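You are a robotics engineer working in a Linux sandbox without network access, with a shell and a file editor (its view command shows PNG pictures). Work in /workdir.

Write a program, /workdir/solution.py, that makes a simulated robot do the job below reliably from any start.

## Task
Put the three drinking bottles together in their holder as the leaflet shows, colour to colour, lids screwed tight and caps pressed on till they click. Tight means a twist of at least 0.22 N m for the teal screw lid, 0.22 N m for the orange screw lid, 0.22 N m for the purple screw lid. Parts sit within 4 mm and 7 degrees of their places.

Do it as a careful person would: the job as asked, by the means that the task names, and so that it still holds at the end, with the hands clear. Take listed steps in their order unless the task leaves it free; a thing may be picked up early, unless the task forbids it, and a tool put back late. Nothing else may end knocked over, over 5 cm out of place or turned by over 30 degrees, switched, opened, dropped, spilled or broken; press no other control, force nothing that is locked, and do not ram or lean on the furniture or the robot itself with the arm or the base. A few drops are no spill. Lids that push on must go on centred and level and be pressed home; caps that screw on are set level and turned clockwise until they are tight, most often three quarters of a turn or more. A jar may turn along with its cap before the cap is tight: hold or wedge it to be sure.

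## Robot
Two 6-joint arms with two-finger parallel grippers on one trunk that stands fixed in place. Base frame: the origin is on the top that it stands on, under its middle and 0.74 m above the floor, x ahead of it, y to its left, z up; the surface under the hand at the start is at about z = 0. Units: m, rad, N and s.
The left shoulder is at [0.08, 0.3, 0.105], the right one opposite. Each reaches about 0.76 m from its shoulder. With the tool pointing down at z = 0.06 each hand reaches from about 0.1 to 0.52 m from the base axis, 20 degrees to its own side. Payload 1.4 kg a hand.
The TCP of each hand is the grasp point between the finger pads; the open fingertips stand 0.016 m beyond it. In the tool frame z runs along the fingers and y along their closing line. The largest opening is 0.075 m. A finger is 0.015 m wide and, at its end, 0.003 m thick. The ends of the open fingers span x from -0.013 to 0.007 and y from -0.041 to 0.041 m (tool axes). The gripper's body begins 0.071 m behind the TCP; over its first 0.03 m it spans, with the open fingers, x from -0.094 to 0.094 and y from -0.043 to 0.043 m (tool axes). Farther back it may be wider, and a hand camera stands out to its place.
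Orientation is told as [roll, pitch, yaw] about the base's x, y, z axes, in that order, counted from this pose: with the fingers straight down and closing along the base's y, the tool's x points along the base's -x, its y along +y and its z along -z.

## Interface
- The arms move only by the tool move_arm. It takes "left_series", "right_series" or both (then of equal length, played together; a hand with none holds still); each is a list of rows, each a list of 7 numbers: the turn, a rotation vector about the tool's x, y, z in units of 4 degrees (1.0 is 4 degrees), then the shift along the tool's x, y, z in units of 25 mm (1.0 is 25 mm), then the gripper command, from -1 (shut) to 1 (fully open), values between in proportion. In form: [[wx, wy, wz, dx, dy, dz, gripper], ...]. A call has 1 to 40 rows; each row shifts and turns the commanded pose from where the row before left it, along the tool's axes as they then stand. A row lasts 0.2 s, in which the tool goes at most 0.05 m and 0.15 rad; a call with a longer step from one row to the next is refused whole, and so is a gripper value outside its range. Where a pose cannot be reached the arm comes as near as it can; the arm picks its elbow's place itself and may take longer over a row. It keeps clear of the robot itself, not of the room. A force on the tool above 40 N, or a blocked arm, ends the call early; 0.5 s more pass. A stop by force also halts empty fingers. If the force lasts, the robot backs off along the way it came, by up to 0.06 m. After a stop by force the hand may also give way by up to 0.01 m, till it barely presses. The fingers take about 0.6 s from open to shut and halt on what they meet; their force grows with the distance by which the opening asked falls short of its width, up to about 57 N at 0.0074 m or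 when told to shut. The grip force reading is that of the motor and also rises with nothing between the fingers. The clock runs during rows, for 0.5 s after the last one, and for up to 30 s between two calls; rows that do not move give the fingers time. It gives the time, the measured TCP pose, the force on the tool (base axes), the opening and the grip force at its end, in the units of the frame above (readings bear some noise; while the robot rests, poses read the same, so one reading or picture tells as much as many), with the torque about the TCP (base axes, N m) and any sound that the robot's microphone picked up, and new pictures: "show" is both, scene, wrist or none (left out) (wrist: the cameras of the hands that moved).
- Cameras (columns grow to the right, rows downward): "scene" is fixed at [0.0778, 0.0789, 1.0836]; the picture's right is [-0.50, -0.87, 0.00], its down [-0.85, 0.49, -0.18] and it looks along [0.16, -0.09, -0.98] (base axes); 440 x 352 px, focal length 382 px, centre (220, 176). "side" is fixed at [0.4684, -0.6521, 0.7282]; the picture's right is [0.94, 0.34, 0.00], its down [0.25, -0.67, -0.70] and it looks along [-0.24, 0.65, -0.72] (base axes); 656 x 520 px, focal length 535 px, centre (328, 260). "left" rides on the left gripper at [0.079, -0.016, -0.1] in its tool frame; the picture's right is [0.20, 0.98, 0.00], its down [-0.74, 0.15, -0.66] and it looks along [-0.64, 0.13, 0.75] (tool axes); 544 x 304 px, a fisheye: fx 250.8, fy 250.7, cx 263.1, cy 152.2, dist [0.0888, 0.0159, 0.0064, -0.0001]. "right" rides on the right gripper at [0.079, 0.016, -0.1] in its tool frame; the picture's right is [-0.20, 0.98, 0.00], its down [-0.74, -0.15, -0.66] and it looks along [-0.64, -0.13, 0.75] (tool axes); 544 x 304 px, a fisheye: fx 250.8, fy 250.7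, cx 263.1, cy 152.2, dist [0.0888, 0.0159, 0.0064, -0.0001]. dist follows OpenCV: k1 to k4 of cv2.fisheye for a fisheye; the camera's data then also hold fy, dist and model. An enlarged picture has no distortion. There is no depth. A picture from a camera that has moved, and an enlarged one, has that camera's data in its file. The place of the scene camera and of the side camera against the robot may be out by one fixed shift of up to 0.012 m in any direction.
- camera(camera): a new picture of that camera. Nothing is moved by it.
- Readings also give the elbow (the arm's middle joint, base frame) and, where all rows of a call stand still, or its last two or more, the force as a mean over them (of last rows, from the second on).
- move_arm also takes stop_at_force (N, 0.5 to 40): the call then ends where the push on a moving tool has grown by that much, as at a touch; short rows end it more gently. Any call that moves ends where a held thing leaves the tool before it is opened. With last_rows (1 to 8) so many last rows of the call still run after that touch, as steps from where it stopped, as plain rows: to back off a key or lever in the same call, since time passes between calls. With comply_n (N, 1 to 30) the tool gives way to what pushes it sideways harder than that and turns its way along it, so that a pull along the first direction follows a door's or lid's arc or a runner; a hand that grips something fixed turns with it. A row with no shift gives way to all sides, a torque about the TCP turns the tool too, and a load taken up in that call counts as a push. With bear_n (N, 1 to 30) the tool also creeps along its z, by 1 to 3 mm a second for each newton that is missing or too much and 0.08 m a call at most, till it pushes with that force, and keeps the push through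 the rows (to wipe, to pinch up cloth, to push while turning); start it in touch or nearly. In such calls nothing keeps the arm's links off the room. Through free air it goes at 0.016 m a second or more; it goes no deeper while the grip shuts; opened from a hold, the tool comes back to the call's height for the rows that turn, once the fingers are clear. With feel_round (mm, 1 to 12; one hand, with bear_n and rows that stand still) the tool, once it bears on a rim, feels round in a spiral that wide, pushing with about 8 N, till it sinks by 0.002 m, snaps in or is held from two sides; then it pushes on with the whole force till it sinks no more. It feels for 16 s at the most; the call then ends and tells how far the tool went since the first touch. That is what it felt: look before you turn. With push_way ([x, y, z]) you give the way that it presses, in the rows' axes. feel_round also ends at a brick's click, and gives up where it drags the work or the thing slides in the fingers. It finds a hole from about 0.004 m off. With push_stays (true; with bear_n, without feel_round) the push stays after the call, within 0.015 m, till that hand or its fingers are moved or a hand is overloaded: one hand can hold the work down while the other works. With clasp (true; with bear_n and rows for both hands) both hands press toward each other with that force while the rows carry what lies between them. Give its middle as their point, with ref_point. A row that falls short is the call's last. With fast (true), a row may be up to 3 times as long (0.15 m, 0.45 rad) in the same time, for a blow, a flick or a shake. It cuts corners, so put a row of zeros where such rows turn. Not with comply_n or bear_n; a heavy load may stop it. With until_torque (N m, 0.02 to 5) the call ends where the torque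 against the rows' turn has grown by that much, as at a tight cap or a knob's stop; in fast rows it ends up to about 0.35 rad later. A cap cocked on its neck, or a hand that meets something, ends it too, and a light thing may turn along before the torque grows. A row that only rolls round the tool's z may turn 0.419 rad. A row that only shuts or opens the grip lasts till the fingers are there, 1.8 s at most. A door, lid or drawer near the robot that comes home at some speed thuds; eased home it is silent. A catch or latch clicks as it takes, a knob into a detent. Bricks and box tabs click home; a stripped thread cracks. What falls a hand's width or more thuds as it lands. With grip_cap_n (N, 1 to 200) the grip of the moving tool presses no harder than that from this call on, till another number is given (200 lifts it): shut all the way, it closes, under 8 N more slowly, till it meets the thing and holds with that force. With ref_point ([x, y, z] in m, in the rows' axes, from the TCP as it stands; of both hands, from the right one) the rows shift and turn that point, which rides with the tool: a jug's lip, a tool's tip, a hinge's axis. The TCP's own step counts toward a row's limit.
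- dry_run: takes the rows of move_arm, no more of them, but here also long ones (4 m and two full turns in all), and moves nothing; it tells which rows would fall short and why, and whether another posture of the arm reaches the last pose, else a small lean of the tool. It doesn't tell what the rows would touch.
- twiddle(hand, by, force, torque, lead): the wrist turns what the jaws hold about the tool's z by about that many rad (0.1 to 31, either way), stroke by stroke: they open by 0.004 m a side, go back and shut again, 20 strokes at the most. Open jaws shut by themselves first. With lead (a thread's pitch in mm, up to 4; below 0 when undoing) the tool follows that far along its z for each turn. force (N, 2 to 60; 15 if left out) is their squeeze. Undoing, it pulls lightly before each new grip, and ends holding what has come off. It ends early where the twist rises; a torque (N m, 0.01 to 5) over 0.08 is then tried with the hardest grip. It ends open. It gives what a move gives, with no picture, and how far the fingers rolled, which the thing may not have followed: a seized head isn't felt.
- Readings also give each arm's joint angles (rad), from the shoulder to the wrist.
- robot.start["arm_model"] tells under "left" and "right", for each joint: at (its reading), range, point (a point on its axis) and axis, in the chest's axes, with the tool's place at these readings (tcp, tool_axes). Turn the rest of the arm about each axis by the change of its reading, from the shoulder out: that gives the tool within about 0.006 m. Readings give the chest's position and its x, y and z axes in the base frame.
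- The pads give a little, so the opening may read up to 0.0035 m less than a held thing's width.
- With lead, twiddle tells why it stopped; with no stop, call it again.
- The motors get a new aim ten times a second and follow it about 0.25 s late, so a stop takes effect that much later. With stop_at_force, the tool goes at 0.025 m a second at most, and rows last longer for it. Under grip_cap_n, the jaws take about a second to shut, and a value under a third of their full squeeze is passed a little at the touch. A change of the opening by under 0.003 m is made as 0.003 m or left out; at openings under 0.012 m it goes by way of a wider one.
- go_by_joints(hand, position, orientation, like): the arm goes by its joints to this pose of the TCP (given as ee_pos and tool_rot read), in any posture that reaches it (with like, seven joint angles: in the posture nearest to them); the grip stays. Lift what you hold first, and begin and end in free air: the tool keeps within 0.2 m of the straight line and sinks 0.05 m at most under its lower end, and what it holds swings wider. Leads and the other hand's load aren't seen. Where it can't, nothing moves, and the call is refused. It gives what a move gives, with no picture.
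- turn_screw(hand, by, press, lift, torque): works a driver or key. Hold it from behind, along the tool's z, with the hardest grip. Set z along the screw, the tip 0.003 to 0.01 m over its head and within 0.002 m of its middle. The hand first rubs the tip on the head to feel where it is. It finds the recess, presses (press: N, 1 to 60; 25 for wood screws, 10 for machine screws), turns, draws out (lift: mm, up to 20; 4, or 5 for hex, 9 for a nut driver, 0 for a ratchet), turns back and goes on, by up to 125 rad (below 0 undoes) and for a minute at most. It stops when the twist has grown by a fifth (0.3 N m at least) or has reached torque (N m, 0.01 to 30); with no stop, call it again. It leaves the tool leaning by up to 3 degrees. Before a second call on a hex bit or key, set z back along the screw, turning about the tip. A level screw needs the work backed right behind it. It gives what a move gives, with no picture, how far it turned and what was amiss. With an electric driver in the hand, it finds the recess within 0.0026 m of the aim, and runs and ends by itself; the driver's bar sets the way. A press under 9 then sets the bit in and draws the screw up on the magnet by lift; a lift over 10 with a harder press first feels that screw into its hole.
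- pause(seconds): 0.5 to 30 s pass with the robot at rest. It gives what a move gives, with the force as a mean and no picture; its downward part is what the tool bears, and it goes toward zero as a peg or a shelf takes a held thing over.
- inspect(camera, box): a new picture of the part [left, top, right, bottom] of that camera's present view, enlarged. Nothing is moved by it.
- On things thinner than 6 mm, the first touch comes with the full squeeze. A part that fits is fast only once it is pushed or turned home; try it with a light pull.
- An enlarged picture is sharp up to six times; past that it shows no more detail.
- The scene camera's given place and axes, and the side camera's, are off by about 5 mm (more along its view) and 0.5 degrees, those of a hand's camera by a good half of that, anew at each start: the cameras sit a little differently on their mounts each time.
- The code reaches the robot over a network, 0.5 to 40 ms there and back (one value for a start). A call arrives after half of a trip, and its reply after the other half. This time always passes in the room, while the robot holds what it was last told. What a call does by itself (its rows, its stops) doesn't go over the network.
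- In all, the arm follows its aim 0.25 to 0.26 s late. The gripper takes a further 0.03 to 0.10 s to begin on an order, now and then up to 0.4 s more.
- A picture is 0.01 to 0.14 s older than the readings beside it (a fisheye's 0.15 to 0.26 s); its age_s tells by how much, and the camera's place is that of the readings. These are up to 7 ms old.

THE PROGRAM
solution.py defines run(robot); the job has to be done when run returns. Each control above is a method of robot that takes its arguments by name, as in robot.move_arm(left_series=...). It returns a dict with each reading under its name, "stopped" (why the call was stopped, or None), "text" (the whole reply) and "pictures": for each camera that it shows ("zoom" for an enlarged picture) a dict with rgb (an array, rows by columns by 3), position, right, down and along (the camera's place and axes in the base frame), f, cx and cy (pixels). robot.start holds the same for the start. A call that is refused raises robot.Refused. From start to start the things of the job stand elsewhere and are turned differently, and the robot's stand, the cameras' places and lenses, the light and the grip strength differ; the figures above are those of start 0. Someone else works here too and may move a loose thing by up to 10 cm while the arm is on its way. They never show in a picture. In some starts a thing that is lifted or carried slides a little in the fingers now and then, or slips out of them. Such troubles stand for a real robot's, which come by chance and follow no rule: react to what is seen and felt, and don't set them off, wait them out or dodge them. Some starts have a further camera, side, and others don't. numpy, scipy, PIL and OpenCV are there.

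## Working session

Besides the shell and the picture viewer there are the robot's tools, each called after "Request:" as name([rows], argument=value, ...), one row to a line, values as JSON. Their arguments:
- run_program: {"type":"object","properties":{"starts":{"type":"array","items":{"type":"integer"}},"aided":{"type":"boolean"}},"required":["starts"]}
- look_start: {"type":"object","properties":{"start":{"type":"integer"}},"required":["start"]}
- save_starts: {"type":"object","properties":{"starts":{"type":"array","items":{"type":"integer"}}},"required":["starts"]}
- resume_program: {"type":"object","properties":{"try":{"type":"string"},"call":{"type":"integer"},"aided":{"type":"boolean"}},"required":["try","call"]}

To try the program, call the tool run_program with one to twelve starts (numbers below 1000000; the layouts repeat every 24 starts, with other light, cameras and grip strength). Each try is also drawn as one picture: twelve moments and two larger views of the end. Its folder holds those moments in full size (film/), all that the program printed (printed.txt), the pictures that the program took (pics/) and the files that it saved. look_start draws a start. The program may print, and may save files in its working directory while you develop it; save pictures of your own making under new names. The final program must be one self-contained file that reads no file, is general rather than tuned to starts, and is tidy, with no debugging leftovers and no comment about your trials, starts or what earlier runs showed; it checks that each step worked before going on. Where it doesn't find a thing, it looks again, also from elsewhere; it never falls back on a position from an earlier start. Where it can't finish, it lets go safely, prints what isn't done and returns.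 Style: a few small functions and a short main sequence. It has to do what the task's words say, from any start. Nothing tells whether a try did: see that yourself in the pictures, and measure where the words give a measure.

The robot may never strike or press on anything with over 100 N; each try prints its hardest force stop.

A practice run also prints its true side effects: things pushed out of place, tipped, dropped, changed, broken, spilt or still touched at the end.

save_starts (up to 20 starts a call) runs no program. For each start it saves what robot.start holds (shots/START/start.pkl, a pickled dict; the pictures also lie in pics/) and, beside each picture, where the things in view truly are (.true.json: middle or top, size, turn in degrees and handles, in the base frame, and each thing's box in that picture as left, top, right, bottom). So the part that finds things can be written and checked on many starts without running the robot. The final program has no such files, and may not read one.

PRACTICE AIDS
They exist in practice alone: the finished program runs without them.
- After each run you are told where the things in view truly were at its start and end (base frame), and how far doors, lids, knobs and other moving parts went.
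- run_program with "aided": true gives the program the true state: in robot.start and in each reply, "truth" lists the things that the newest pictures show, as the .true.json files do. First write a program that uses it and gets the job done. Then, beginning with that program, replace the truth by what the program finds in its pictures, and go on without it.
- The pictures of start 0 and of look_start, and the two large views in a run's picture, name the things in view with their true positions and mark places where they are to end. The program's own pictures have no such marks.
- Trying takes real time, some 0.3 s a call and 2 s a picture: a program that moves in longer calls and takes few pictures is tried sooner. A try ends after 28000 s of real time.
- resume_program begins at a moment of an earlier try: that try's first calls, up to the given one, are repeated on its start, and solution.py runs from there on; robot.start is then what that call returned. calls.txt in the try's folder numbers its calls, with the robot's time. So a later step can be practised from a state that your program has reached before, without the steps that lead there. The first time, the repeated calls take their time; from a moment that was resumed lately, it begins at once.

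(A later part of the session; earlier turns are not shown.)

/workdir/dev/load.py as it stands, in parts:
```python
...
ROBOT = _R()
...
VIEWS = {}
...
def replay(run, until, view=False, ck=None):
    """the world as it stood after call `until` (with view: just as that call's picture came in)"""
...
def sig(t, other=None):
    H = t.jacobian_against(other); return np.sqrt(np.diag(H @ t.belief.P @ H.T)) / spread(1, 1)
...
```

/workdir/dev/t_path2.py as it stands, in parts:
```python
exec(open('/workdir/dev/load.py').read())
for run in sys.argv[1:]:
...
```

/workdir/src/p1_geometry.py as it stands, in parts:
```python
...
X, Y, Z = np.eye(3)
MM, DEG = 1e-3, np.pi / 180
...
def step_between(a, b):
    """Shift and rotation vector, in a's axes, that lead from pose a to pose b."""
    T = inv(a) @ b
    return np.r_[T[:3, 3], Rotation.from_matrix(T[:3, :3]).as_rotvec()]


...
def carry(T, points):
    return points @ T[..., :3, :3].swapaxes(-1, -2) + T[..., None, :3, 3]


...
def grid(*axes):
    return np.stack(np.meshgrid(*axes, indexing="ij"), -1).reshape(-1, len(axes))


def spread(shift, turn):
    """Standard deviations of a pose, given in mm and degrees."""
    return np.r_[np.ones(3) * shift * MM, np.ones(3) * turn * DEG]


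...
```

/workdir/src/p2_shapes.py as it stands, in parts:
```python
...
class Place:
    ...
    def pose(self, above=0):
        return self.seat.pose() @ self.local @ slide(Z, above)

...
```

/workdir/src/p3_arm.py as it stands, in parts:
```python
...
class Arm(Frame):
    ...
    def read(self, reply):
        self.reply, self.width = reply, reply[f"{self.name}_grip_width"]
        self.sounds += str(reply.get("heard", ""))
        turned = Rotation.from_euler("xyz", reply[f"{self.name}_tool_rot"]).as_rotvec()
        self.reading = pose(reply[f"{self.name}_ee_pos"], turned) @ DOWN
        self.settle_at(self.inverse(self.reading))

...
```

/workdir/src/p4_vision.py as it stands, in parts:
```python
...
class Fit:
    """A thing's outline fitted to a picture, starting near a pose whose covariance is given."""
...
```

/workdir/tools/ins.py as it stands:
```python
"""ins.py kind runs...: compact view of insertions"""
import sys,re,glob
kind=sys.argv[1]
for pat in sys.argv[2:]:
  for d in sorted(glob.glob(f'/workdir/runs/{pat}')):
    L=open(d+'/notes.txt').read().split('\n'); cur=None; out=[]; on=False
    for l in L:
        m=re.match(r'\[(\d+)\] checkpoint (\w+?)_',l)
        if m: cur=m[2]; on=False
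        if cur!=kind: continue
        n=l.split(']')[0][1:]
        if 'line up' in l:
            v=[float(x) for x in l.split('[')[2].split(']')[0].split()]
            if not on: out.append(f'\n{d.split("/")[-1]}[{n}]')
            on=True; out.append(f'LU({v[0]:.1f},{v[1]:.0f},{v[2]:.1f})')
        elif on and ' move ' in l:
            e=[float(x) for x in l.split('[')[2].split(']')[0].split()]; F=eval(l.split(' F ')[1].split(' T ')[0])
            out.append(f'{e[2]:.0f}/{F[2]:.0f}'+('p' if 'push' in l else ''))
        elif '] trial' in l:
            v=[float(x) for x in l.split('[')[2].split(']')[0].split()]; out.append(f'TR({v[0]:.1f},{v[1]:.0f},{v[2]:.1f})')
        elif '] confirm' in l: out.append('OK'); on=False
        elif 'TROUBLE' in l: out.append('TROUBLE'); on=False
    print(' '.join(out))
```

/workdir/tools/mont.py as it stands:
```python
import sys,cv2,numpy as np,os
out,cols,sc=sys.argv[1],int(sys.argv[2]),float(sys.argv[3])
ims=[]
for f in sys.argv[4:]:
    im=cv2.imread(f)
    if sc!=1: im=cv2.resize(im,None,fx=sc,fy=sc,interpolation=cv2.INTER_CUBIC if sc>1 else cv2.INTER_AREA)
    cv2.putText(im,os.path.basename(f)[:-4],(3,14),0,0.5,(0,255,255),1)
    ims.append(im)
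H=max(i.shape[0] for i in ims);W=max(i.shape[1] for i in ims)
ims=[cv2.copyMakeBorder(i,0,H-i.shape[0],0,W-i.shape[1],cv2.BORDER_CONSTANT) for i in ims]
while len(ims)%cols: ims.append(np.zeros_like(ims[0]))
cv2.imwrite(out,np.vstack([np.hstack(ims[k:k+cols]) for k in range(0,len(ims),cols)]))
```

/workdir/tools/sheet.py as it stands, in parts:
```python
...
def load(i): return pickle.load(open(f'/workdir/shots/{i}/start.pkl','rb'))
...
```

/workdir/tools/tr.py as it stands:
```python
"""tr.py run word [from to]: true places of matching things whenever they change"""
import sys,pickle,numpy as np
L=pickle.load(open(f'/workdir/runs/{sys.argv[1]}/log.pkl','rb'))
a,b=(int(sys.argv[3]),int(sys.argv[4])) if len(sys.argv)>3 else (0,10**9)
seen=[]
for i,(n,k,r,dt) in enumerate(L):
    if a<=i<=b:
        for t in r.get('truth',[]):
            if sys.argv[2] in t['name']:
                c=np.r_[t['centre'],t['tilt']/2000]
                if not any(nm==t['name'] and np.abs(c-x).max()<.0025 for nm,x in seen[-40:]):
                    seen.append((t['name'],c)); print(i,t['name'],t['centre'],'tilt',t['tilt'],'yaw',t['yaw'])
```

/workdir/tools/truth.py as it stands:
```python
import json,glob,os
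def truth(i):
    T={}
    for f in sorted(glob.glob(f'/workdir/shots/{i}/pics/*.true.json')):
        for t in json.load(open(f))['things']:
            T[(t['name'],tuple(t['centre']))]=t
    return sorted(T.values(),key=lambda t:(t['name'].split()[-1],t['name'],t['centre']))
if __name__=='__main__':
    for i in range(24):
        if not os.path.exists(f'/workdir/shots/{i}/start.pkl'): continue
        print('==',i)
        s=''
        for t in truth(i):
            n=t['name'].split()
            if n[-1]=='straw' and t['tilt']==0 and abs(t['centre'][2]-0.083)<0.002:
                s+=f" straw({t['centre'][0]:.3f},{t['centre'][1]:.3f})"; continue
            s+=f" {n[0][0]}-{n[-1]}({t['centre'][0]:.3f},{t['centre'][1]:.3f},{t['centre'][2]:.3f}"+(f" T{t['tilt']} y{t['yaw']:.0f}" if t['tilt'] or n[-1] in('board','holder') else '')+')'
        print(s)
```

View /workdir/view/m.png

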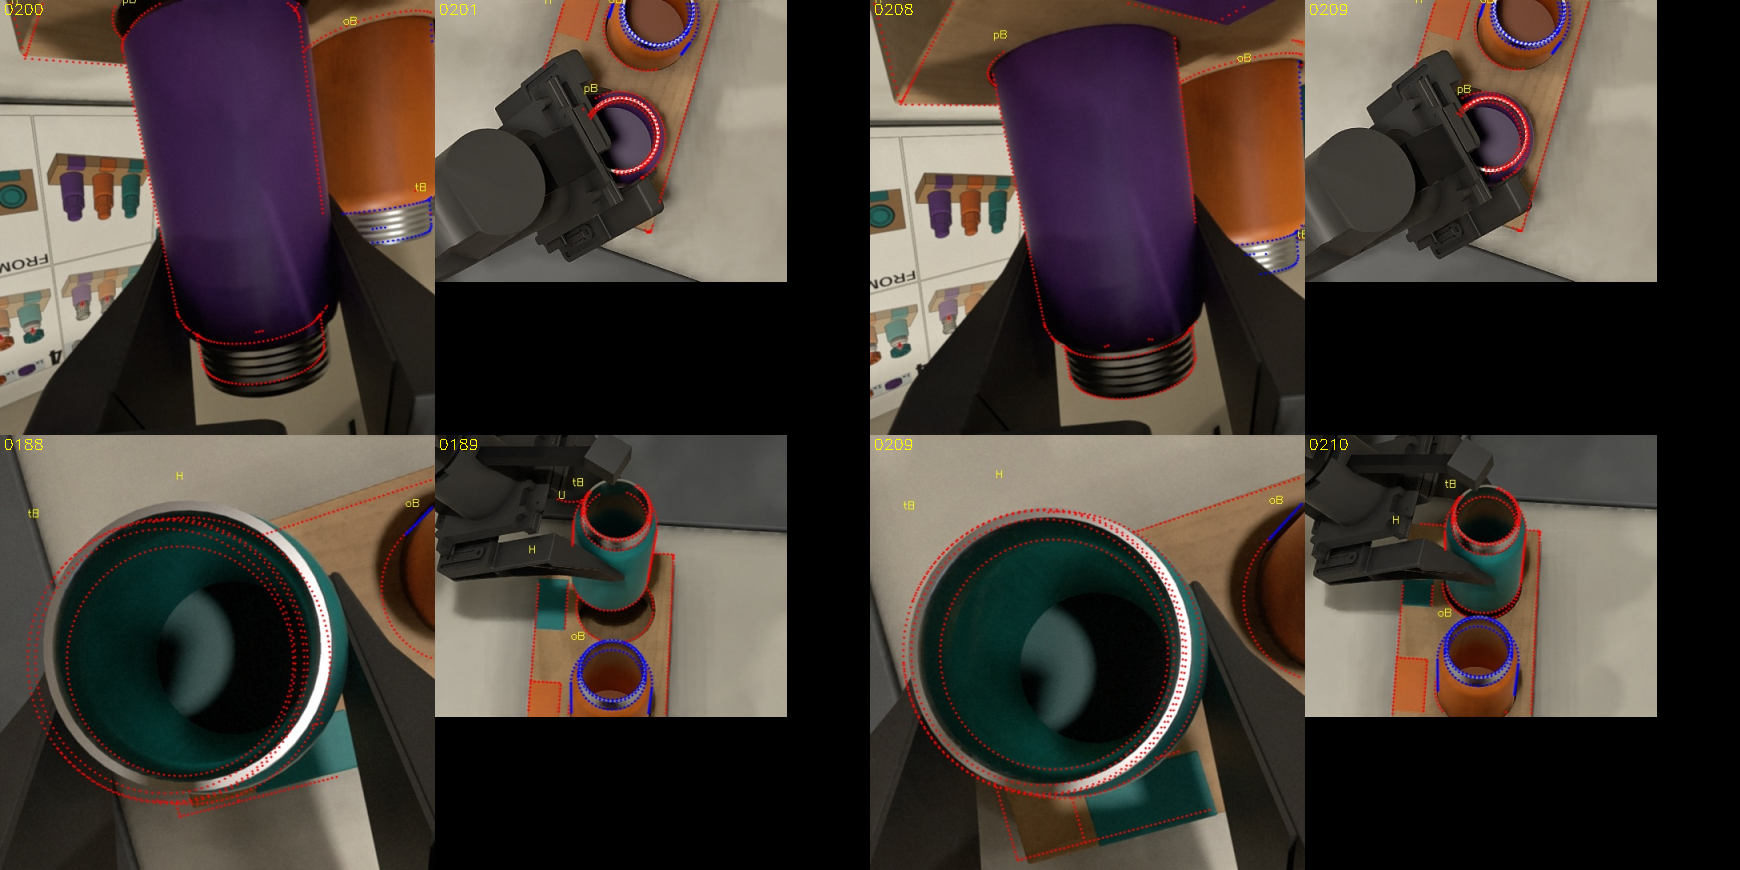

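```bash
cd /workdir; export OMP_NUM_THREADS=1 OPENBLAS_NUM_THREADS=1; cat > dev/t_held.py <<'EOF'
exec(open('/workdir/dev/load.py').read())
for run,n in [a.split(':') for a in sys.argv[1:]]:
    w=replay(run,int(n),view=True); v=VIEWS['last']
    arm=[a for a in w.arms if a.load][0]; p=arm.load
    print(run,n,'in hand',p.local[:3,2:].T.round(4).ravel(),'sig',sig(p,v.camera).round(1),'cam',(step_between(arm.mount,arm.camera.local)/spread(1,1)).round(1),'sig',sig(arm.camera,arm.tool).round(1), 'offs',(arm.offset/DEG).round(1))
    T0=p.pose(); res=[]; t=time.process_time()
    cov=np.diag(spread(3,3)**2)
    tool=arm.tool.pose()
    for dx,dz,dp in grid([-10,-5,0,5,10],[-10,-5,0,5,10],[-10,-5,0,5,10]):
        T=tool@pose([dx*MM,0,dz*MM],[0,dp*DEG,0])@p.local
        f=Fit(v,p,T,cov,np.zeros(6))
        if f.quality>0:
            L=inv(tool)@f.pose; d=L@inv(p.local); ax=L[:3,2]; a0=p.local[:3,2]
            c=carry(L,inv(p.local)[2,3]*Z[None])[0]-carry(p.local,inv(p.local)[2,3]*Z[None])[0]
            res.append((f.quality,(c/MM).round(1),(np.cross(a0,ax)/DEG).round(1),f.edges,f.painted,f.share,(dx,dz,dp)))
    res.sort(key=lambda r:-r[0])
    for r in res[:6]: print('   ',*[np.round(x,2) for x in r])
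    print('  n good',sum(r[0]>res[0][0]-0.05 for r in res),time.process_time()-t)
EOF
QUIET=1 python dev/t_held.py 025_start35:197 025_start27:188
```

```text
025_start35 197 in hand [-0.8643  0.     -0.503   0.052  -0.      0.0368] sig [3.7 2.6 2.5 1.7 2.5 1.5] cam [ 7.   2.   2.7 -0.3  0.3 -0. ] sig [1.6 1.5 1.5 0.3 0.3 0.3] offs [ 0.6  0.6  0.5 -0.2  2.2  4.7]
    0.24 [-10.8   1.4   9.5] [-0.1 -8.8  0.2] 0.25 0.75 0.88 [-10  10 -10]
    0.21 [-9.6  1.3 10.6] [-0.1  4.5  0.1] 0.22 0.78 0.88 [-10  10   5]
    0.21 [1.3 1.1 9. ] [-0.1 -7.1  0.3] 0.21 0.74 0.89 [ 0 10 -5]
    0.21 [-10.1   1.1   9.4] [-0.1 -7.8  0.1] 0.21 0.75 0.88 [-10  10  -5]
    0.2 [ 2.8  0.6 10.2] [  0.2 -11.9  -0.3] 0.21 0.74 0.89 [  5  10 -10]
    0.2 [-5.1  1.1  8.8] [ -0.2 -12.1   0.4] 0.21 0.74 0.89 [ -5  10 -10]
  n good 12 5.204100767999999
025_start27 188 in hand [ 0.6441 -0.     -0.765  -0.0498  0.      0.0598] sig [4.4 2.7 2.4 1.6 2.6 1.5] cam [ 1.7 -1.6 -4.4  0.2 -0.2 -0.2] sig [1.6 1.6 1.2 0.2 0.3 0.3] offs [-0.1 -0.3 -0.4  1.8 -1.3  2.4]
    0.45 [-1.7 -1.5  7.4] [3.  0.9 2.5] 0.46 0.72 1.0 [0 5 0]
    0.41 [-7.8  1.6  4.2] [-2.4 -8.  -2. ] 0.44 0.65 0.87 [-10   5 -10]
    0.4 [-1.4 -0.9  9.5] [1.6 9.4 1.3] 0.4 0.79 1.0 [-5 10  5]
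    0.38 [-2.5 -1.   6.8] [ 1.5 -5.1  1.2] 0.41 0.65 1.0 [ 0  5 -5]
    0.38 [-4.3 -1.1 10.4] [2.4 2.1 2. ] 0.39 0.68 0.99 [-5 10  0]
    0.34 [-4.5 -1.2  8. ] [  2.6 -10.4   2.2] 0.34 0.71 1.0 [ -5  10 -10]
  n good 2 6.96284281
```

```bash
cd /workdir; python tools/mont.py view/m.png 4 0.8 runs/025_start35/ov/0{188,189,191,192,197,198}.jpg runs/025_start27/ov/0{179,182}.jpg; awk -F'[][]' '$2>=140 && $2<=186' runs/025_start35/notes.txt | cut -c1-200 
```

```text
[140]   move left 4 err [-1.2 -0.5  1.2] [-0.2 -0.5  0. ] F [0.3, -0.8, -1.3] T [0.0, -0.07, 0.04] w 0.0716  
[141]   see hand H:67 tB:72 oB:81 tL:76 oL:72 pL:76 S:63 S:73
[142]   see scene H:66 tB:70 oB:70
[142] confirm teal bottle True [1.7357 1.0904 0.3712] [('teal drinking bottle', [0.351, 0.194, 0.065], 110.0, 0), ('orange drinking bottle', [0.351, 0.107, 0.065], -60.0, 0), ('purple drinking bottle'
[142] checkpoint bottle_142
[143]   move left 17 err [ 4.1 -2.8 -0.7] [-0.5 -0.1  0.1] F [0.9, 0.7, -2.1] T [-0.01, 0.02, 0.06] w 0.0716  
[152]   see scene H:80 tB:72 oB:71 pB:70 K:104 K:85 K:82 tL:70 oL:70 pL:68 S:73 S:73 S:71 tC:67 oC:78 pC:81 U:71 U:69 U:69
[153]   move left 1 err [-1.2  0.5 -0.2] [-0.   0.1  0.1] F [0.9, -0.6, 1.2] T [-0.03, 0.01, 0.04] w 0.0716  
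[153] plan purple bottle 6.6100886267289525 left [ 0.9377 -0.0615  0.342  -0.0066  0.0004  0.0156] [ 0.9942 -0.1066 -0.0175  0.5373  0.3543  0.0279]
[155]   move left 17 err [-2.9  2.5  3.2] [ 0.4 -0.2  0.1] F [0.7, -0.1, 0.1] T [-0.02, 0.03, 0.0] w 0.0716  
[156]   see hand pB:84
[157]   see scene pB:36
[158]   move left 2 err [2.9 2.4 2.2] [ 0.1 -0.4 -0.1] F [-1.9, -0.3, 1.2] T [-0.04, 0.01, -0.02] w 0.0716  
[159]   see hand pB:75
[160]   see scene pB!:15
[161]   move left 2 err [ 1.  -0.6  3.1] [-0.6 -0.6 -0. ] F [-10.6, -1.0, -1.5] T [0.01, -0.09, 0.01] w 0.0716  
[162]   move left 1 err [ 1.6 -0.5  2.6] [-0.1 -0.4 -0.1] F [-2.9, 0.7, 2.2] T [-0.12, -0.21, -0.01] w 0.0716  
[163]   move left 1 err [ 0.2 -1.3 -1.3] [-0.1  0.   0.3] F [-1.1, 0.4, 2.3] T [-0.13, -0.14, -0.05] w 0.0716  
[164]   move left 1 err [-0.9 -0.4 -2.6] [ 0.2  0.3 -0.2] F [-12.4, 0.7, 3.2] T [-0.42, -0.68, -0.13] w 0.0716  
[165] width 0.0556 58.1
[166]   move left 4 err [-3.3  1.1 -7.4] [0.4 1.6 0.2] F [-1.8, -0.4, -1.7] T [-0.01, 0.03, 0.02] w 0.0556  
[166] set aside [[ 0.6861 -0.7275  0.    ]
[167]   move left 25 err [-0.2  4.2 -7.3] [ 1.1 -0.2 -0. ] F [0.4, 1.1, -1.4] T [0.01, 0.09, -0.04] w 0.0556  
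[168]   see hand H:79 pB:74 tL:74 oL:68 pL:71 S:46 S:43 tC:88 oC!:33 pC:51
[169]   see scene pB:none
[170]   move left 3 err [ 1.2 -3.9  3.1] [-0.2  0.   0. ] F [0.4, 0.4, -0.1] T [0.07, 0.06, -0.04] w 0.0556  
[171]   move left 2 err [-0.2 -1.1  7.8] [-0.6 -0.4  0.1] F [-0.1, -0.4, 5.5] T [0.16, 0.09, -0.01] w 0.0556 push 
[172]   move left 1 err [0.5 0.3 0.4] [-0.1  0.1  0.1] F [-0.5, -1.5, -0.3] T [0.03, 0.05, 0.02] w 0.0556 push 
[174]   move left 4 err [ 2.1 -1.3  0.2] [-0.5 -0.1 -0.2] F [0.9, 0.9, -0.8] T [-0.04, 0.02, -0.04] w 0.0716  
[174] checkpoint bottle_174
[175]   move left 19 err [-2.7  1.9 -2.7] [-0.4 -0.1  0.5] F [1.6, 0.1, -0.3] T [0.03, 0.02, 0.07] w 0.0716  
[184]   see scene H:80 tB:72 oB:72 pB:74 K:104 K:88 K:83 tL:70 oL:70 pL:68 S:73 S:73 S:72 tC:67 oC:77 pC:78 U:71 U:69 U:68
[185]   move left 1 err [-0.3 -0.2  0.1] [-0.1 -0.3 -0.1] F [-0.2, 0.1, -0.7] T [0.0, 0.0, 0.0] w 0.0716  
[185] plan purple bottle 4.637241186146211 right [ 0.8201 -0.2784 -0.5    -0.0057  0.0019  0.0635] [ 0.6829 -0.7297  0.0352  0.1384 -0.0156  0.0273]
```

View /workdir/view/m.png

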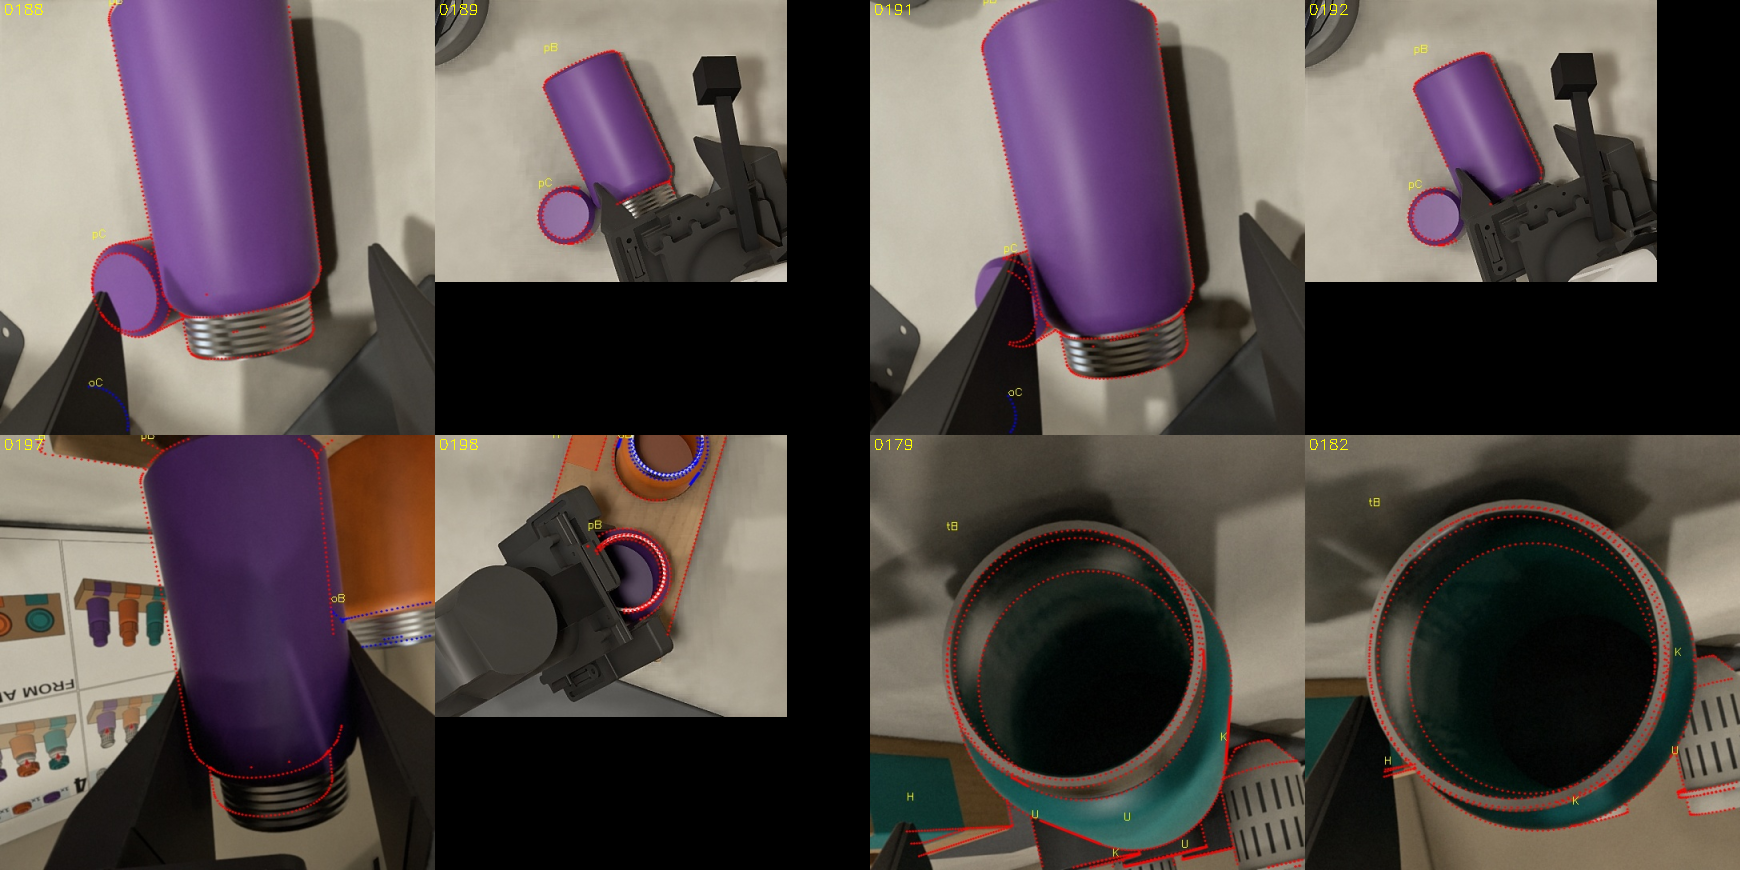

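```bash
cd /workdir; export OMP_NUM_THREADS=1 OPENBLAS_NUM_THREADS=1; cat > dev/t_x.py <<'EOF'
exec(open('/workdir/dev/load.py').read())
_l=learn
def learn(view,thing,fit):
    _l(view,thing,fit)
    w=view.world; arm=w.arms[1]
    if thing.kind=='bottle' and thing.colour==COL:
        C=inv(arm.camera.pose())@thing.pose()
        print(len(ROBOT.log)-1,'scene' if view.camera is w.scene else 'hand',f'q{fit.quality:.2f} s{fit.surprise:.1f}','in cam',C[:3,2].round(3),(C[:3,3]/MM).round(1),'in tool',(inv(arm.tool.pose())@thing.pose())[:3,2:].T.ravel().round(3),'cam',(step_between(arm.mount,arm.camera.local)/spread(1,1)).round(1),'offs',(arm.offset/DEG).round(1),sig(arm,arm.parent).round(1)[3:])
COL='purple'; w=replay('025_start35',232,ck=174)
COL='teal'; w=replay('025_start27',232,ck=166)
EOF
QUIET=1 python dev/t_x.py | cut -c1-260
```

```text
184 scene q0.74 s4.0 in cam [0.661 0.101 0.744] [   9.7 -337.2 -252.4] in tool [-0.688  0.534  0.492  0.486  0.112 -0.066] cam [ 3.4  1.   2.8 -0.2  0.1  0. ] offs [-0.3  0.5  0.3 -1.1  1.3  4.5] [0.6 0.7 0.7]
188 hand q0.70 s3.0 in cam [0.166 0.961 0.223] [ -10.6 -110.5  159.8] in tool [-0.884 -0.013 -0.468  0.056  0.005  0.092] cam [ 4.2  2.1  1.5 -0.3  0.2  0.1] offs [ 0.8  0.1  0.3 -0.4  2.6  5.4] [0.5 0.6 0.5]
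189 scene q0.85 s0.9 in cam [0.164 0.961 0.221] [ -10.5 -110.5  160.2] in tool [-0.883 -0.012 -0.469  0.054  0.008  0.094] cam [ 7.5  1.8  3.2 -0.2  0.2 -0.1] offs [0.6 0.6 0.2 0.  2.1 4.7] [0.4 0.4 0.4]
191 hand q0.77 s2.6 in cam [0.172 0.965 0.199] [-17.6 -87.8 139.5] in tool [-0.873 -0.003 -0.487  0.053 -0.     0.063] cam [ 6.9  2.   2.6 -0.2  0.3 -0. ] offs [ 0.7  0.6  0.5 -0.3  2.3  4.8] [0.4 0.4 0.4]
192 scene q0.87 s0.8 in cam [0.172 0.965 0.2  ] [-17.6 -87.8 139.5] in tool [-0.873 -0.002 -0.487  0.052 -0.     0.063] cam [ 7.1  2.   2.7 -0.2  0.3 -0. ] offs [ 0.6  0.6  0.5 -0.3  2.2  4.7] [0.4 0.4 0.4]
197 hand q0.46 s4.9 in cam [0.13  0.965 0.227] [-10.3 -75.4 119.9] in tool [-0.883 -0.045 -0.467  0.054  0.003  0.038] cam [ 3.4  3.8  2.4 -0.3  0.2 -0.2] offs [ 0.6  0.6  0.3 -0.8  2.2  5.2] [0.4 0.4 0.4]
198 scene q0.70 s4.8 in cam [0.163 0.966 0.201] [-11.2 -74.7 119.4] in tool [-0.875 -0.01  -0.484  0.058  0.002  0.038] cam [ 1.8  1.8  0.6 -0.1  0.1 -0.2] offs [ 0.2  0.3  0.9 -1.   2.4  4.6] [0.3 0.3 0.4]
200 hand q0.49 s2.8 in cam [0.161 0.968 0.193] [-10.1 -75.1 119.8] in tool [-0.871 -0.011 -0.491  0.058  0.002  0.038] cam [ 0.9  1.9  0.5 -0.   0.1 -0.2] offs [ 0.1  0.3  0.9 -1.1  2.5  4.7] [0.3 0.3 0.4]
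201 scene q0.68 s1.0 in cam [0.164 0.968 0.192] [ -9.8 -75.  119.6] in tool [-0.873 -0.007 -0.488  0.058  0.002  0.038] cam [ 0.8  1.8  0.2  0.1  0.  -0.3] offs [ 0.   0.4  1.1 -1.3  2.7  4.8] [0.3 0.3 0.4]
208 hand q0.72 s2.5 in cam [0.158 0.967 0.199] [ -7.7 -71.7 115.7] in tool [-0.876 -0.013 -0.483  0.058  0.003  0.033] cam [ 0.4  1.8  0.1  0.1  0.  -0.3] offs [ 0.   0.4  1.  -1.3  2.7  4.8] [0.3 0.3 0.4]
209 scene q0.65 s1.9 in cam [0.16  0.935 0.318] [ -7.7 -66.4 106.3] in tool [-0.928 -0.023 -0.372  0.06   0.004  0.022] cam [ 0.4  1.5  0.1  0.1  0.  -0.3] offs [ 0.   0.4  0.9 -1.3  2.7  4.8] [0.3 0.2 0.4]
Trouble: the purple bottle met something: it fell short.
226 scene q0.82 s3.2 in cam [0.158 0.936 0.315] [ -7.2 -66.2 107.1] in tool [-0.926 -0.021 -0.377  0.06   0.004  0.023] cam [ 1.   0.6  0.2 -0.1 -0.2 -0.6] offs [ 0.1  0.3  1.1 -1.5  2.4  5.1] [0.3 0.2 0.4]
229 hand q0.71 s1.7 in cam [0.162 0.961 0.224] [ -8.1 -72.1 113.3] in tool [-0.887 -0.008 -0.462  0.061  0.003  0.032] cam [ 1.   0.6  0.1 -0.1 -0.2 -0.6] offs [ 0.1  0.4  1.1 -1.6  2.4  5.1] [0.3 0.2 0.4]
230 scene q0.65 s4.8 in cam [0.163 0.961 0.225] [ -8.2 -72.  113.5] in tool [-0.886 -0.008 -0.464  0.059  0.003  0.033] cam [ 0.7  0.1  1.7 -0.2 -0.1 -0.5] offs [-0.   0.5  0.7 -1.1  2.   4.6] [0.2 0.2 0.3]
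176 scene q0.77 s1.1 in cam [-0.479  0.316  0.819] [ 107.7 -390.3 -345.4] in tool [-0.661 -0.628  0.41   0.569  0.226 -0.108] cam [-1.6 -0.2 -3.7  0.1 -0.2  0. ] offs [-0.2 -0.1 -0.1  1.5 -1.7  2.4] [0.4 0.4 0.4]
179 hand q0.64 s2.3 in cam [-0.137  0.01  -0.991] [ 10.  -43.9 257. ] in tool [ 0.655 -0.003 -0.756 -0.053 -0.002  0.12 ] cam [-0.4 -0.3 -3.1  0.2 -0.   0.1] offs [-0.1  0.1 -0.2  1.7 -1.6  2.6] [0.4 0.4 0.4]
180 scene q0.91 s0.9 in cam [-0.138  0.011 -0.99 ] [  9.9 -43.9 257. ] in tool [ 0.653 -0.002 -0.757 -0.052 -0.     0.12 ] cam [ 1.5 -1.9 -4.4  0.1 -0.2 -0.2] offs [-0.3 -0.2 -0.1  1.5 -1.4  2.3] [0.3 0.3 0.4]
182 hand q0.45 s3.4 in cam [-0.13   0.02  -0.991] [  9.  -19.4 230.2] in tool [ 0.646  0.004 -0.764 -0.053 -0.001  0.084] cam [ 1.6 -1.7 -4.2  0.2 -0.2 -0.2] offs [-0.2 -0.3 -0.   1.5 -1.3  2.3] [0.3 0.3 0.4]
183 scene q0.88 s0.7 in cam [-0.13   0.019 -0.991] [  8.7 -18.8 229.6] in tool [ 0.647  0.005 -0.763 -0.053 -0.001  0.083] cam [ 1.7 -1.6 -4.4  0.2 -0.2 -0.2] offs [-0.1 -0.3 -0.4  1.8 -1.3  2.4] [0.3 0.3 0.4]
189 scene q0.73 s1.4 in cam [-0.142  0.004 -0.99 ] [ 10.8  -3.3 208.5] in tool [ 0.658 -0.005 -0.753 -0.051  0.     0.057] cam [ 0.7 -1.8 -4.4  0.3 -0.2 -0.1] offs [ 0.  -0.2 -0.3  1.6 -1.1  2.5] [0.3 0.3 0.4]
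195 hand q0.49 s4.2 in cam [-0.133  0.015 -0.991] [ 10.2  -7.  207.6] in tool [ 0.651  0.002 -0.759 -0.049 -0.     0.058] cam [ 0.3 -0.5 -3.9  0.1 -0.1 -0. ] offs [ 0.2 -0.2 -0.2  1.7 -1.   2.6] [0.2 0.3 0.4]
196 scene q0.73 s2.6 in cam [-0.138  0.011 -0.99 ] [ 11.   -6.8 207.6] in tool [ 0.654 -0.002 -0.756 -0.049  0.     0.058] cam [ 0.2 -0.6 -3.8  0.1 -0.2 -0.2] offs [ 0.1 -0.1 -0.2  1.5 -1.2  2.6] [0.2 0.2 0.4]
202 hand q0.51 s3.6 in cam [-0.129  0.013 -0.992] [ 10.7  -7.2 207.7] in tool [ 0.652  0.005 -0.758 -0.049 -0.     0.059] cam [-0.3 -0.6 -3.7  0.1 -0.1 -0.1] offs [ 0.1  0.  -0.1  1.5 -1.2  2.6] [0.2 0.2 0.4]
203 scene q0.71 s1.3 in cam [-0.13   0.01  -0.991] [ 10.7  -7.2 207.7] in tool [ 0.655  0.005 -0.756 -0.049 -0.     0.058] cam [-0.3 -0.6 -3.8  0.  -0.1 -0.1] offs [ 0.1 -0.  -0.2  1.5 -1.2  2.5] [0.2 0.2 0.4]
209 hand q0.55 s3.7 in cam [-0.117  0.025 -0.993] [ 10.2  -9.  207.7] in tool [ 0.643  0.013 -0.766 -0.047 -0.001  0.059] cam [-1.  -0.6 -3.8  0.   0.   0. ] offs [ 0.1  0.2 -0.1  1.5 -1.1  2.5] [0.2 0.2 0.4]
210 scene q0.68 s4.1 in cam [-0.118  0.017 -0.993] [ 10.3  -8.5 207.7] in tool [ 0.651  0.014 -0.759 -0.048 -0.001  0.059] cam [-1.1 -0.7 -3.9 -0.2  0.   0. ] offs [ 0.1  0.3 -0.1  1.5 -1.2  2.5] [0.2 0.2 0.4]
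215 hand q0.53 s2.1 in cam [-0.117  0.005 -0.993] [ 10.4  -7.1 207.6] in tool [ 0.66   0.017 -0.751 -0.049 -0.001  0.058] cam [-1.2 -0.8 -3.9 -0.2  0.   0. ] offs [ 0.1  0.3 -0.1  1.5 -1.2  2.5] [0.2 0.2 0.3]
216 scene q0.70 s4.3 in cam [-0.116  0.01  -0.993] [ 10.2  -7.8 207.6] in tool [ 0.656  0.017 -0.755 -0.048 -0.001  0.058] cam [-1.2 -0.9 -4.2 -0.1  0.1  0. ] offs [ 0.   0.3 -0.2  1.5 -1.2  2.4] [0.2 0.2 0.3]
219 hand q0.54 s1.8 in cam [-0.114  0.006 -0.993] [ 10.3  -7.2 207.6] in tool [ 0.659  0.018 -0.752 -0.049 -0.001  0.058] cam [-1.4 -1.  -4.2 -0.1  0.1  0. ] offs [ 0.   0.4 -0.1  1.4 -1.2  2.4] [0.2 0.2 0.3]
220 scene q0.70 s2.4 in cam [-0.113  0.01  -0.994] [ 10.2  -7.6 207.6] in tool [ 0.656  0.019 -0.755 -0.048 -0.001  0.058] cam [-1.4 -1.  -4.3 -0.1  0.1  0. ] offs [ 0.   0.4 -0.2  1.4 -1.2  2.4] [0.2 0.2 0.3]
226 hand q0.59 s2.0 in cam [-0.093  0.011 -0.996] [  8.5  -7.9 208. ] in tool [ 0.652  0.039 -0.757 -0.048 -0.003  0.059] cam [-1.4 -1.  -4.3 -0.1  0.1  0. ] offs [ 0.   0.4 -0.2  1.5 -1.2  2.4] [0.2 0.2 0.3]
227 scene q0.69 s3.7 in cam [-0.099  0.008 -0.995] [  8.9  -7.6 208. ] in tool [ 0.656  0.032 -0.754 -0.048 -0.002  0.058] cam [-1.5 -1.  -4.3 -0.2  0.1  0.1] offs [-0.   0.4 -0.1  1.5 -1.2  2.4] [0.2 0.2 0.3]
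```

```bash
cd /workdir; python tools/ins.py basket 025_start31 | cut -c1-1100;  python tools/ins.py lid 025_start26 | cut -c1-900; python tools/tr.py 025_start31 basket 330 575 | head -30; awk -F'[][]' '$2>=325 && $2<=372' runs/025_start31/notes.txt | cut -c1-180 | grep -v "move .* 1 err"
```

```text
025_start31[212] LU(0.9,64,0.1) 1/2 -1/1 -0/1 0/1 0/-2 -1/1 TR(0.5,46,0.2) 0/2 -0/2 0/-0 1/2 0/1 -2/-1 1/1p -0/-0p -0/-0 OK TROUBLE 
025_start31[287] LU(1.9,66,1.0) 0/1 1/1 -0/0 -1/0 0/0 -2/0 TR(0.8,47,0.3) 0/2 1/0 -1/0 1/1 -0/0 -0/0 -0/0p -1/2p -1/-1 OK 
025_start31[337] LU(0.9,66,0.3) -0/1 -0/-1 -0/0 1/1 1/0 0/1 -3/-3 TR(0.8,45,0.3) 2/1 0/0 6/2 5/6 5/3 -17/-0 -2/-0 LU(1.3,62,1.2) 0/-0 LU(0.4,65,0.2) 0/-0 2/-1 0/0 0/0 -0/1 -0/0 0/0 TR(0.3,47,0.1) -0/1 -0/1 5/3 6/4 5/6 -16/-2 -1/-2 LU(1.1,63,1.3) 2/-0 LU(0.5,67,0.4) 1/1 -0/-0 2/1 -1/0 0/0 0/3 -1/0 TR(0.3,46,0.2) 1/4 -0/-0 5/6 5/4 6/6 -16/-1 -2/-0 LU(1.5,63,0.9) 2/0 -1/-0 -1/0 0/0 -0/-0 TR(0.4,48,0.2) 0/-1 2/0 2/1 6/5 5/4 TROUBLE 
025_start31[430] LU(0.6,66,0.1) -1/1 -0/-2 -0/0 0/0 0/1 -0/1 TR(1.1,47,0.1) 1/0 0/-0 4/2 6/4 5/4 -16/-1 -0/-1 LU(0.9,64,0.9) 1/-0 0/-0 0/0 -0/0 -0/0 1/-0 TR(0.8,48,0.2) 0/0 0/1 4/2 6/4 5/5 -15/0 -2/-0 LU(1.0,62,1.0) 2/1 -1/0 -0/1 0/-0 -0/-1 TR(0.2,48,0.4) 2/0 0/0 2/2 6/4 5/4 -15/-1 -0/-0 LU(1.9,66,7.2) 1/-0 LU(1.9,63,3.0) 1/-1 LU(0.5,66,1.2) 0/-0 LU(0.7,65,0.1) 0/-1 -0/0 -0/1 0/1 -0/0 0/0 TR(0.4,47,0.0) -0/0 -0/1 5/3 6/4 5/4 TROUBLE 
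025_start31[552] LU(1.1,66,1.1) 0/0 0/1 -0/-0 -1/-0 2/0 -1/-0 TR(0.6,50,0.9) -1/0 0/-0 -0/-0 1/1 -1/0 0/2 1/0p 1/-1p -2/-1 OK

025_start26[368] LU(0.1,28,0.6) -0/1 LU(0.3,21,0.3) 2/0 -1/-0 3/-1 1/4 -2/-1 TR(0.2,8,0.1) 5/4p 0/-1p -2/-1 OK OK 
025_start26[495] LU(2.2,28,0.5) -1/-1 0/-4 0/-0 LU(0.7,19,0.1) -0/0 1/1 -1/0 1/0 TR(0.2,9,0.1) 5/1p 0/-4p 2/-0 OK OK 
025_start26[622] LU(0.4,32,0.1) -6/2 1/-3 2/2 LU(0.4,21,0.3) 1/-2 2/1 -1/2 3/3 3/4 3/6 2/2 3/6 TR(0.6,14,0.3) -7/5 -7/0 -6/0 1/2 0/1 LU(0.9,17,0.1) 0/-2 LU(0.8,21,0.2) 2/0 -0/-1 -0/0 3/3 3/3 3/3 3/0 3/0 TR(0.9,14,0.7) -7/0 LU(0.6,13,1.1) 3/5 3/2 3/3 3/2 3/6 TR(0.9,13,0.3) -7/2 LU(0.5,13,1.0) 3/5 3/6 3/7 3/8 3/9 TR(0.8,13,0.2) TROUBLE 
025_start26[695] LU(2.7,28,0.8) 1/1 LU(0.6,32,0.4) 0/1 LU(0.7,21,0.3) 0/-0 1/2 2/1 3/-2 3/4 3/2 3/2 3/7 TR(0.4,14,0.3) -7/0 LU(0.3,14,0.5) 3/5 4/6 3/3 3/4 3/10 TR(0.4,13,0.6) -7/2 -10/-1 -9/-4 -2/-1 4/-4 LU(5.8,13,4.3) 1/2 -2/-3 -2/1 -1/-1 0/-1 LU(0.1,10,0.1) 3/0 -0/-0 TR(0.2,9,0.1) -1/-1p -2/1p TROUBLE OK
330 white fruit basket [0.214, 0.65, 0.022] tilt 86 yaw -111.0
330 white fruit basket [0.3, 0.121, 0.097] tilt 0 yaw 82.0
330 white fruit basket [0.301, 0.207, 0.097] tilt 0 yaw -133.0
331 white fruit basket [0.214, 0.651, 0.076] tilt 86 yaw -111.0
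332 white fruit basket [0.3, 0.297, 0.184] tilt 2 yaw -111.0
335 white fruit basket [0.3, 0.294, 0.162] tilt 0 yaw -111.0
338 white fruit basket [0.3, 0.294, 0.159] tilt 0 yaw -112.0
339 white fruit basket [0.3, 0.294, 0.156] tilt 0 yaw -112.0
340 white fruit basket [0.3, 0.294, 0.153] tilt 1 yaw -112.0
342 white fruit basket [0.3, 0.294, 0.149] tilt 0 yaw -112.0
343 white fruit basket [0.3, 0.295, 0.146] tilt 0 yaw -111.0
344 white fruit basket [0.3, 0.294, 0.141] tilt 0 yaw -111.0
347 white fruit basket [0.301, 0.295, 0.137] tilt 0 yaw -111.0
348 white fruit basket [0.3, 0.294, 0.131] tilt 0 yaw -111.0
411 white fruit basket [0.301, 0.293, 0.177] tilt 1 yaw -111.0
412 white fruit basket [0.3, 0.292, 0.207] tilt 1 yaw -111.0
414 white fruit basket [0.11, 0.456, 0.251] tilt 96 yaw 163.0
425 white fruit basket [0.299, 0.297, 0.189] tilt 1 yaw -111.0
481 white fruit basket [0.302, 0.299, 0.16] tilt 6 yaw -112.0
484 white fruit basket [0.301, 0.297, 0.163] tilt 4 yaw -111.0
501 white fruit basket [0.303, 0.294, 0.132] tilt 3 yaw -111.0
503 white fruit basket [0.3, 0.291, 0.147] tilt 4 yaw -111.0
504 white fruit basket [0.299, 0.29, 0.176] tilt 4 yaw -111.0
517 white fruit basket [0.168, 0.058, 0.078] tilt 86 yaw 57.0
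520 white fruit basket [0.169, 0.056, 0.028] tilt 86 yaw 57.0
521 white fruit basket [0.171, 0.052, 0.025] tilt 87 yaw 57.0
523 white fruit basket [0.176, 0.062, 0.022] tilt 86 yaw 60.0
524 white fruit basket [0.172, 0.057, 0.022] tilt 86 yaw 60.0
546 white fruit basket [0.173, 0.057, 0.077] tilt 85 yaw 61.0
547 white fruit basket [0.3, 0.293, 0.185] tilt 3 yaw -98.0
[325]   see scene K:92 U:65 U:44
[326]   move left 2 err [3.1 1.3 0.7] [ 0.4 -0.2  0.1] F [-0.5, -0.4, -0.2] T [-0.02, -0.01, -0.03] w 0.0614  
[327]   see hand K:103
[328]   see scene K:56 U:65 U:44
[329]   move left 2 err [-0.9 -0.2  1.1] [ 0.1  0.  -0.2] F [-0.1, 0.0, 0.5] T [-0.01, -0.01, 0.02] w 0.0614  
[330] width 0.0397 54.8
[331]   move left 4 err [-0.5 -0.7 -5.3] [-1.   0.5  0.1] F [-1.1, -1.9, -2.4] T [0.07, -0.08, -0.01] w 0.0397  
[332]   move left 19 err [ 0.2  1.6 -2.3] [1.  0.6 0.5] F [-0.4, 1.8, 0.6] T [-0.01, 0.01, -0.01] w 0.0397  
[333]   see hand H:61 tB:59 oB:63 pB:67 K:102 K:49 K:51 oL:68
[334]   see scene H:74 tB:76 oB:50 K:96 K:52 U:42
[335]   move left 2 err [ 0.  -0.6  1.1] [ 0.1 -0.4 -0.3] F [-0.2, 2.1, 0.2] T [0.05, 0.03, 0.03] w 0.0397  
[336]   see hand H:60 tB:57 oB:62 pB:68 K:101 K:55 oL:66
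[337]   see scene H:73 tB:72 oB:73 K:92 K:52
[337] line up [ 0.9345 65.7302  0.3171]
[345]   see hand H:58 tB:56 oB:60 K:99 K:60
[346]   see scene H:71 tB:76 oB:74 K:88 K:52
[346] trial [ 0.8343 44.5457  0.3261] [('white fruit basket', [0.3, 0.294, 0.141], -111.0, 0), ('white fruit basket', [0.3, 0.121, 0.097], 82.0, 0), ('white fruit basket', [0.301, 
[352]   move left 2 err [ -2.1   1.4 -16.8] [2.1 2.8 0. ] F [-0.5, -0.3, -0.4] T [-0.03, -0.07, -0.03] w 0.0397  
[353]   move left 2 err [-0.1 -0.6 -1.7] [0.5 0.8 0. ] F [0.6, -0.2, -0.2] T [0.02, -0.02, -0.01] w 0.0397  
[354]   see hand H:59 tB:56 oB:61 pB:74 K:104 K:56 oL:70
[355]   see scene H:72 tB:73 oB:73 K:94 K:52
[355] line up [ 1.3313 62.284   1.216 ]
[357]   see hand H:59 tB:58 oB:63 pB:71 K:102 K:56 oL:69
[358]   see scene H:72 tB:73 oB:72 K:90 K:53
[358] line up [ 0.4356 65.221   0.2269]
[366]   see hand H:58 tB:54 oB:57 K:100 K:60
[367]   see scene H:70 tB:77 oB:74 K:94 K:52
[367] trial [ 0.3379 47.0901  0.1202] [('white fruit basket', [0.3, 0.295, 0.144], -111.0, 0), ('white fruit basket', [0.3, 0.121, 0.097], 82.0, 0), ('white fruit basket', [0.301, 
```

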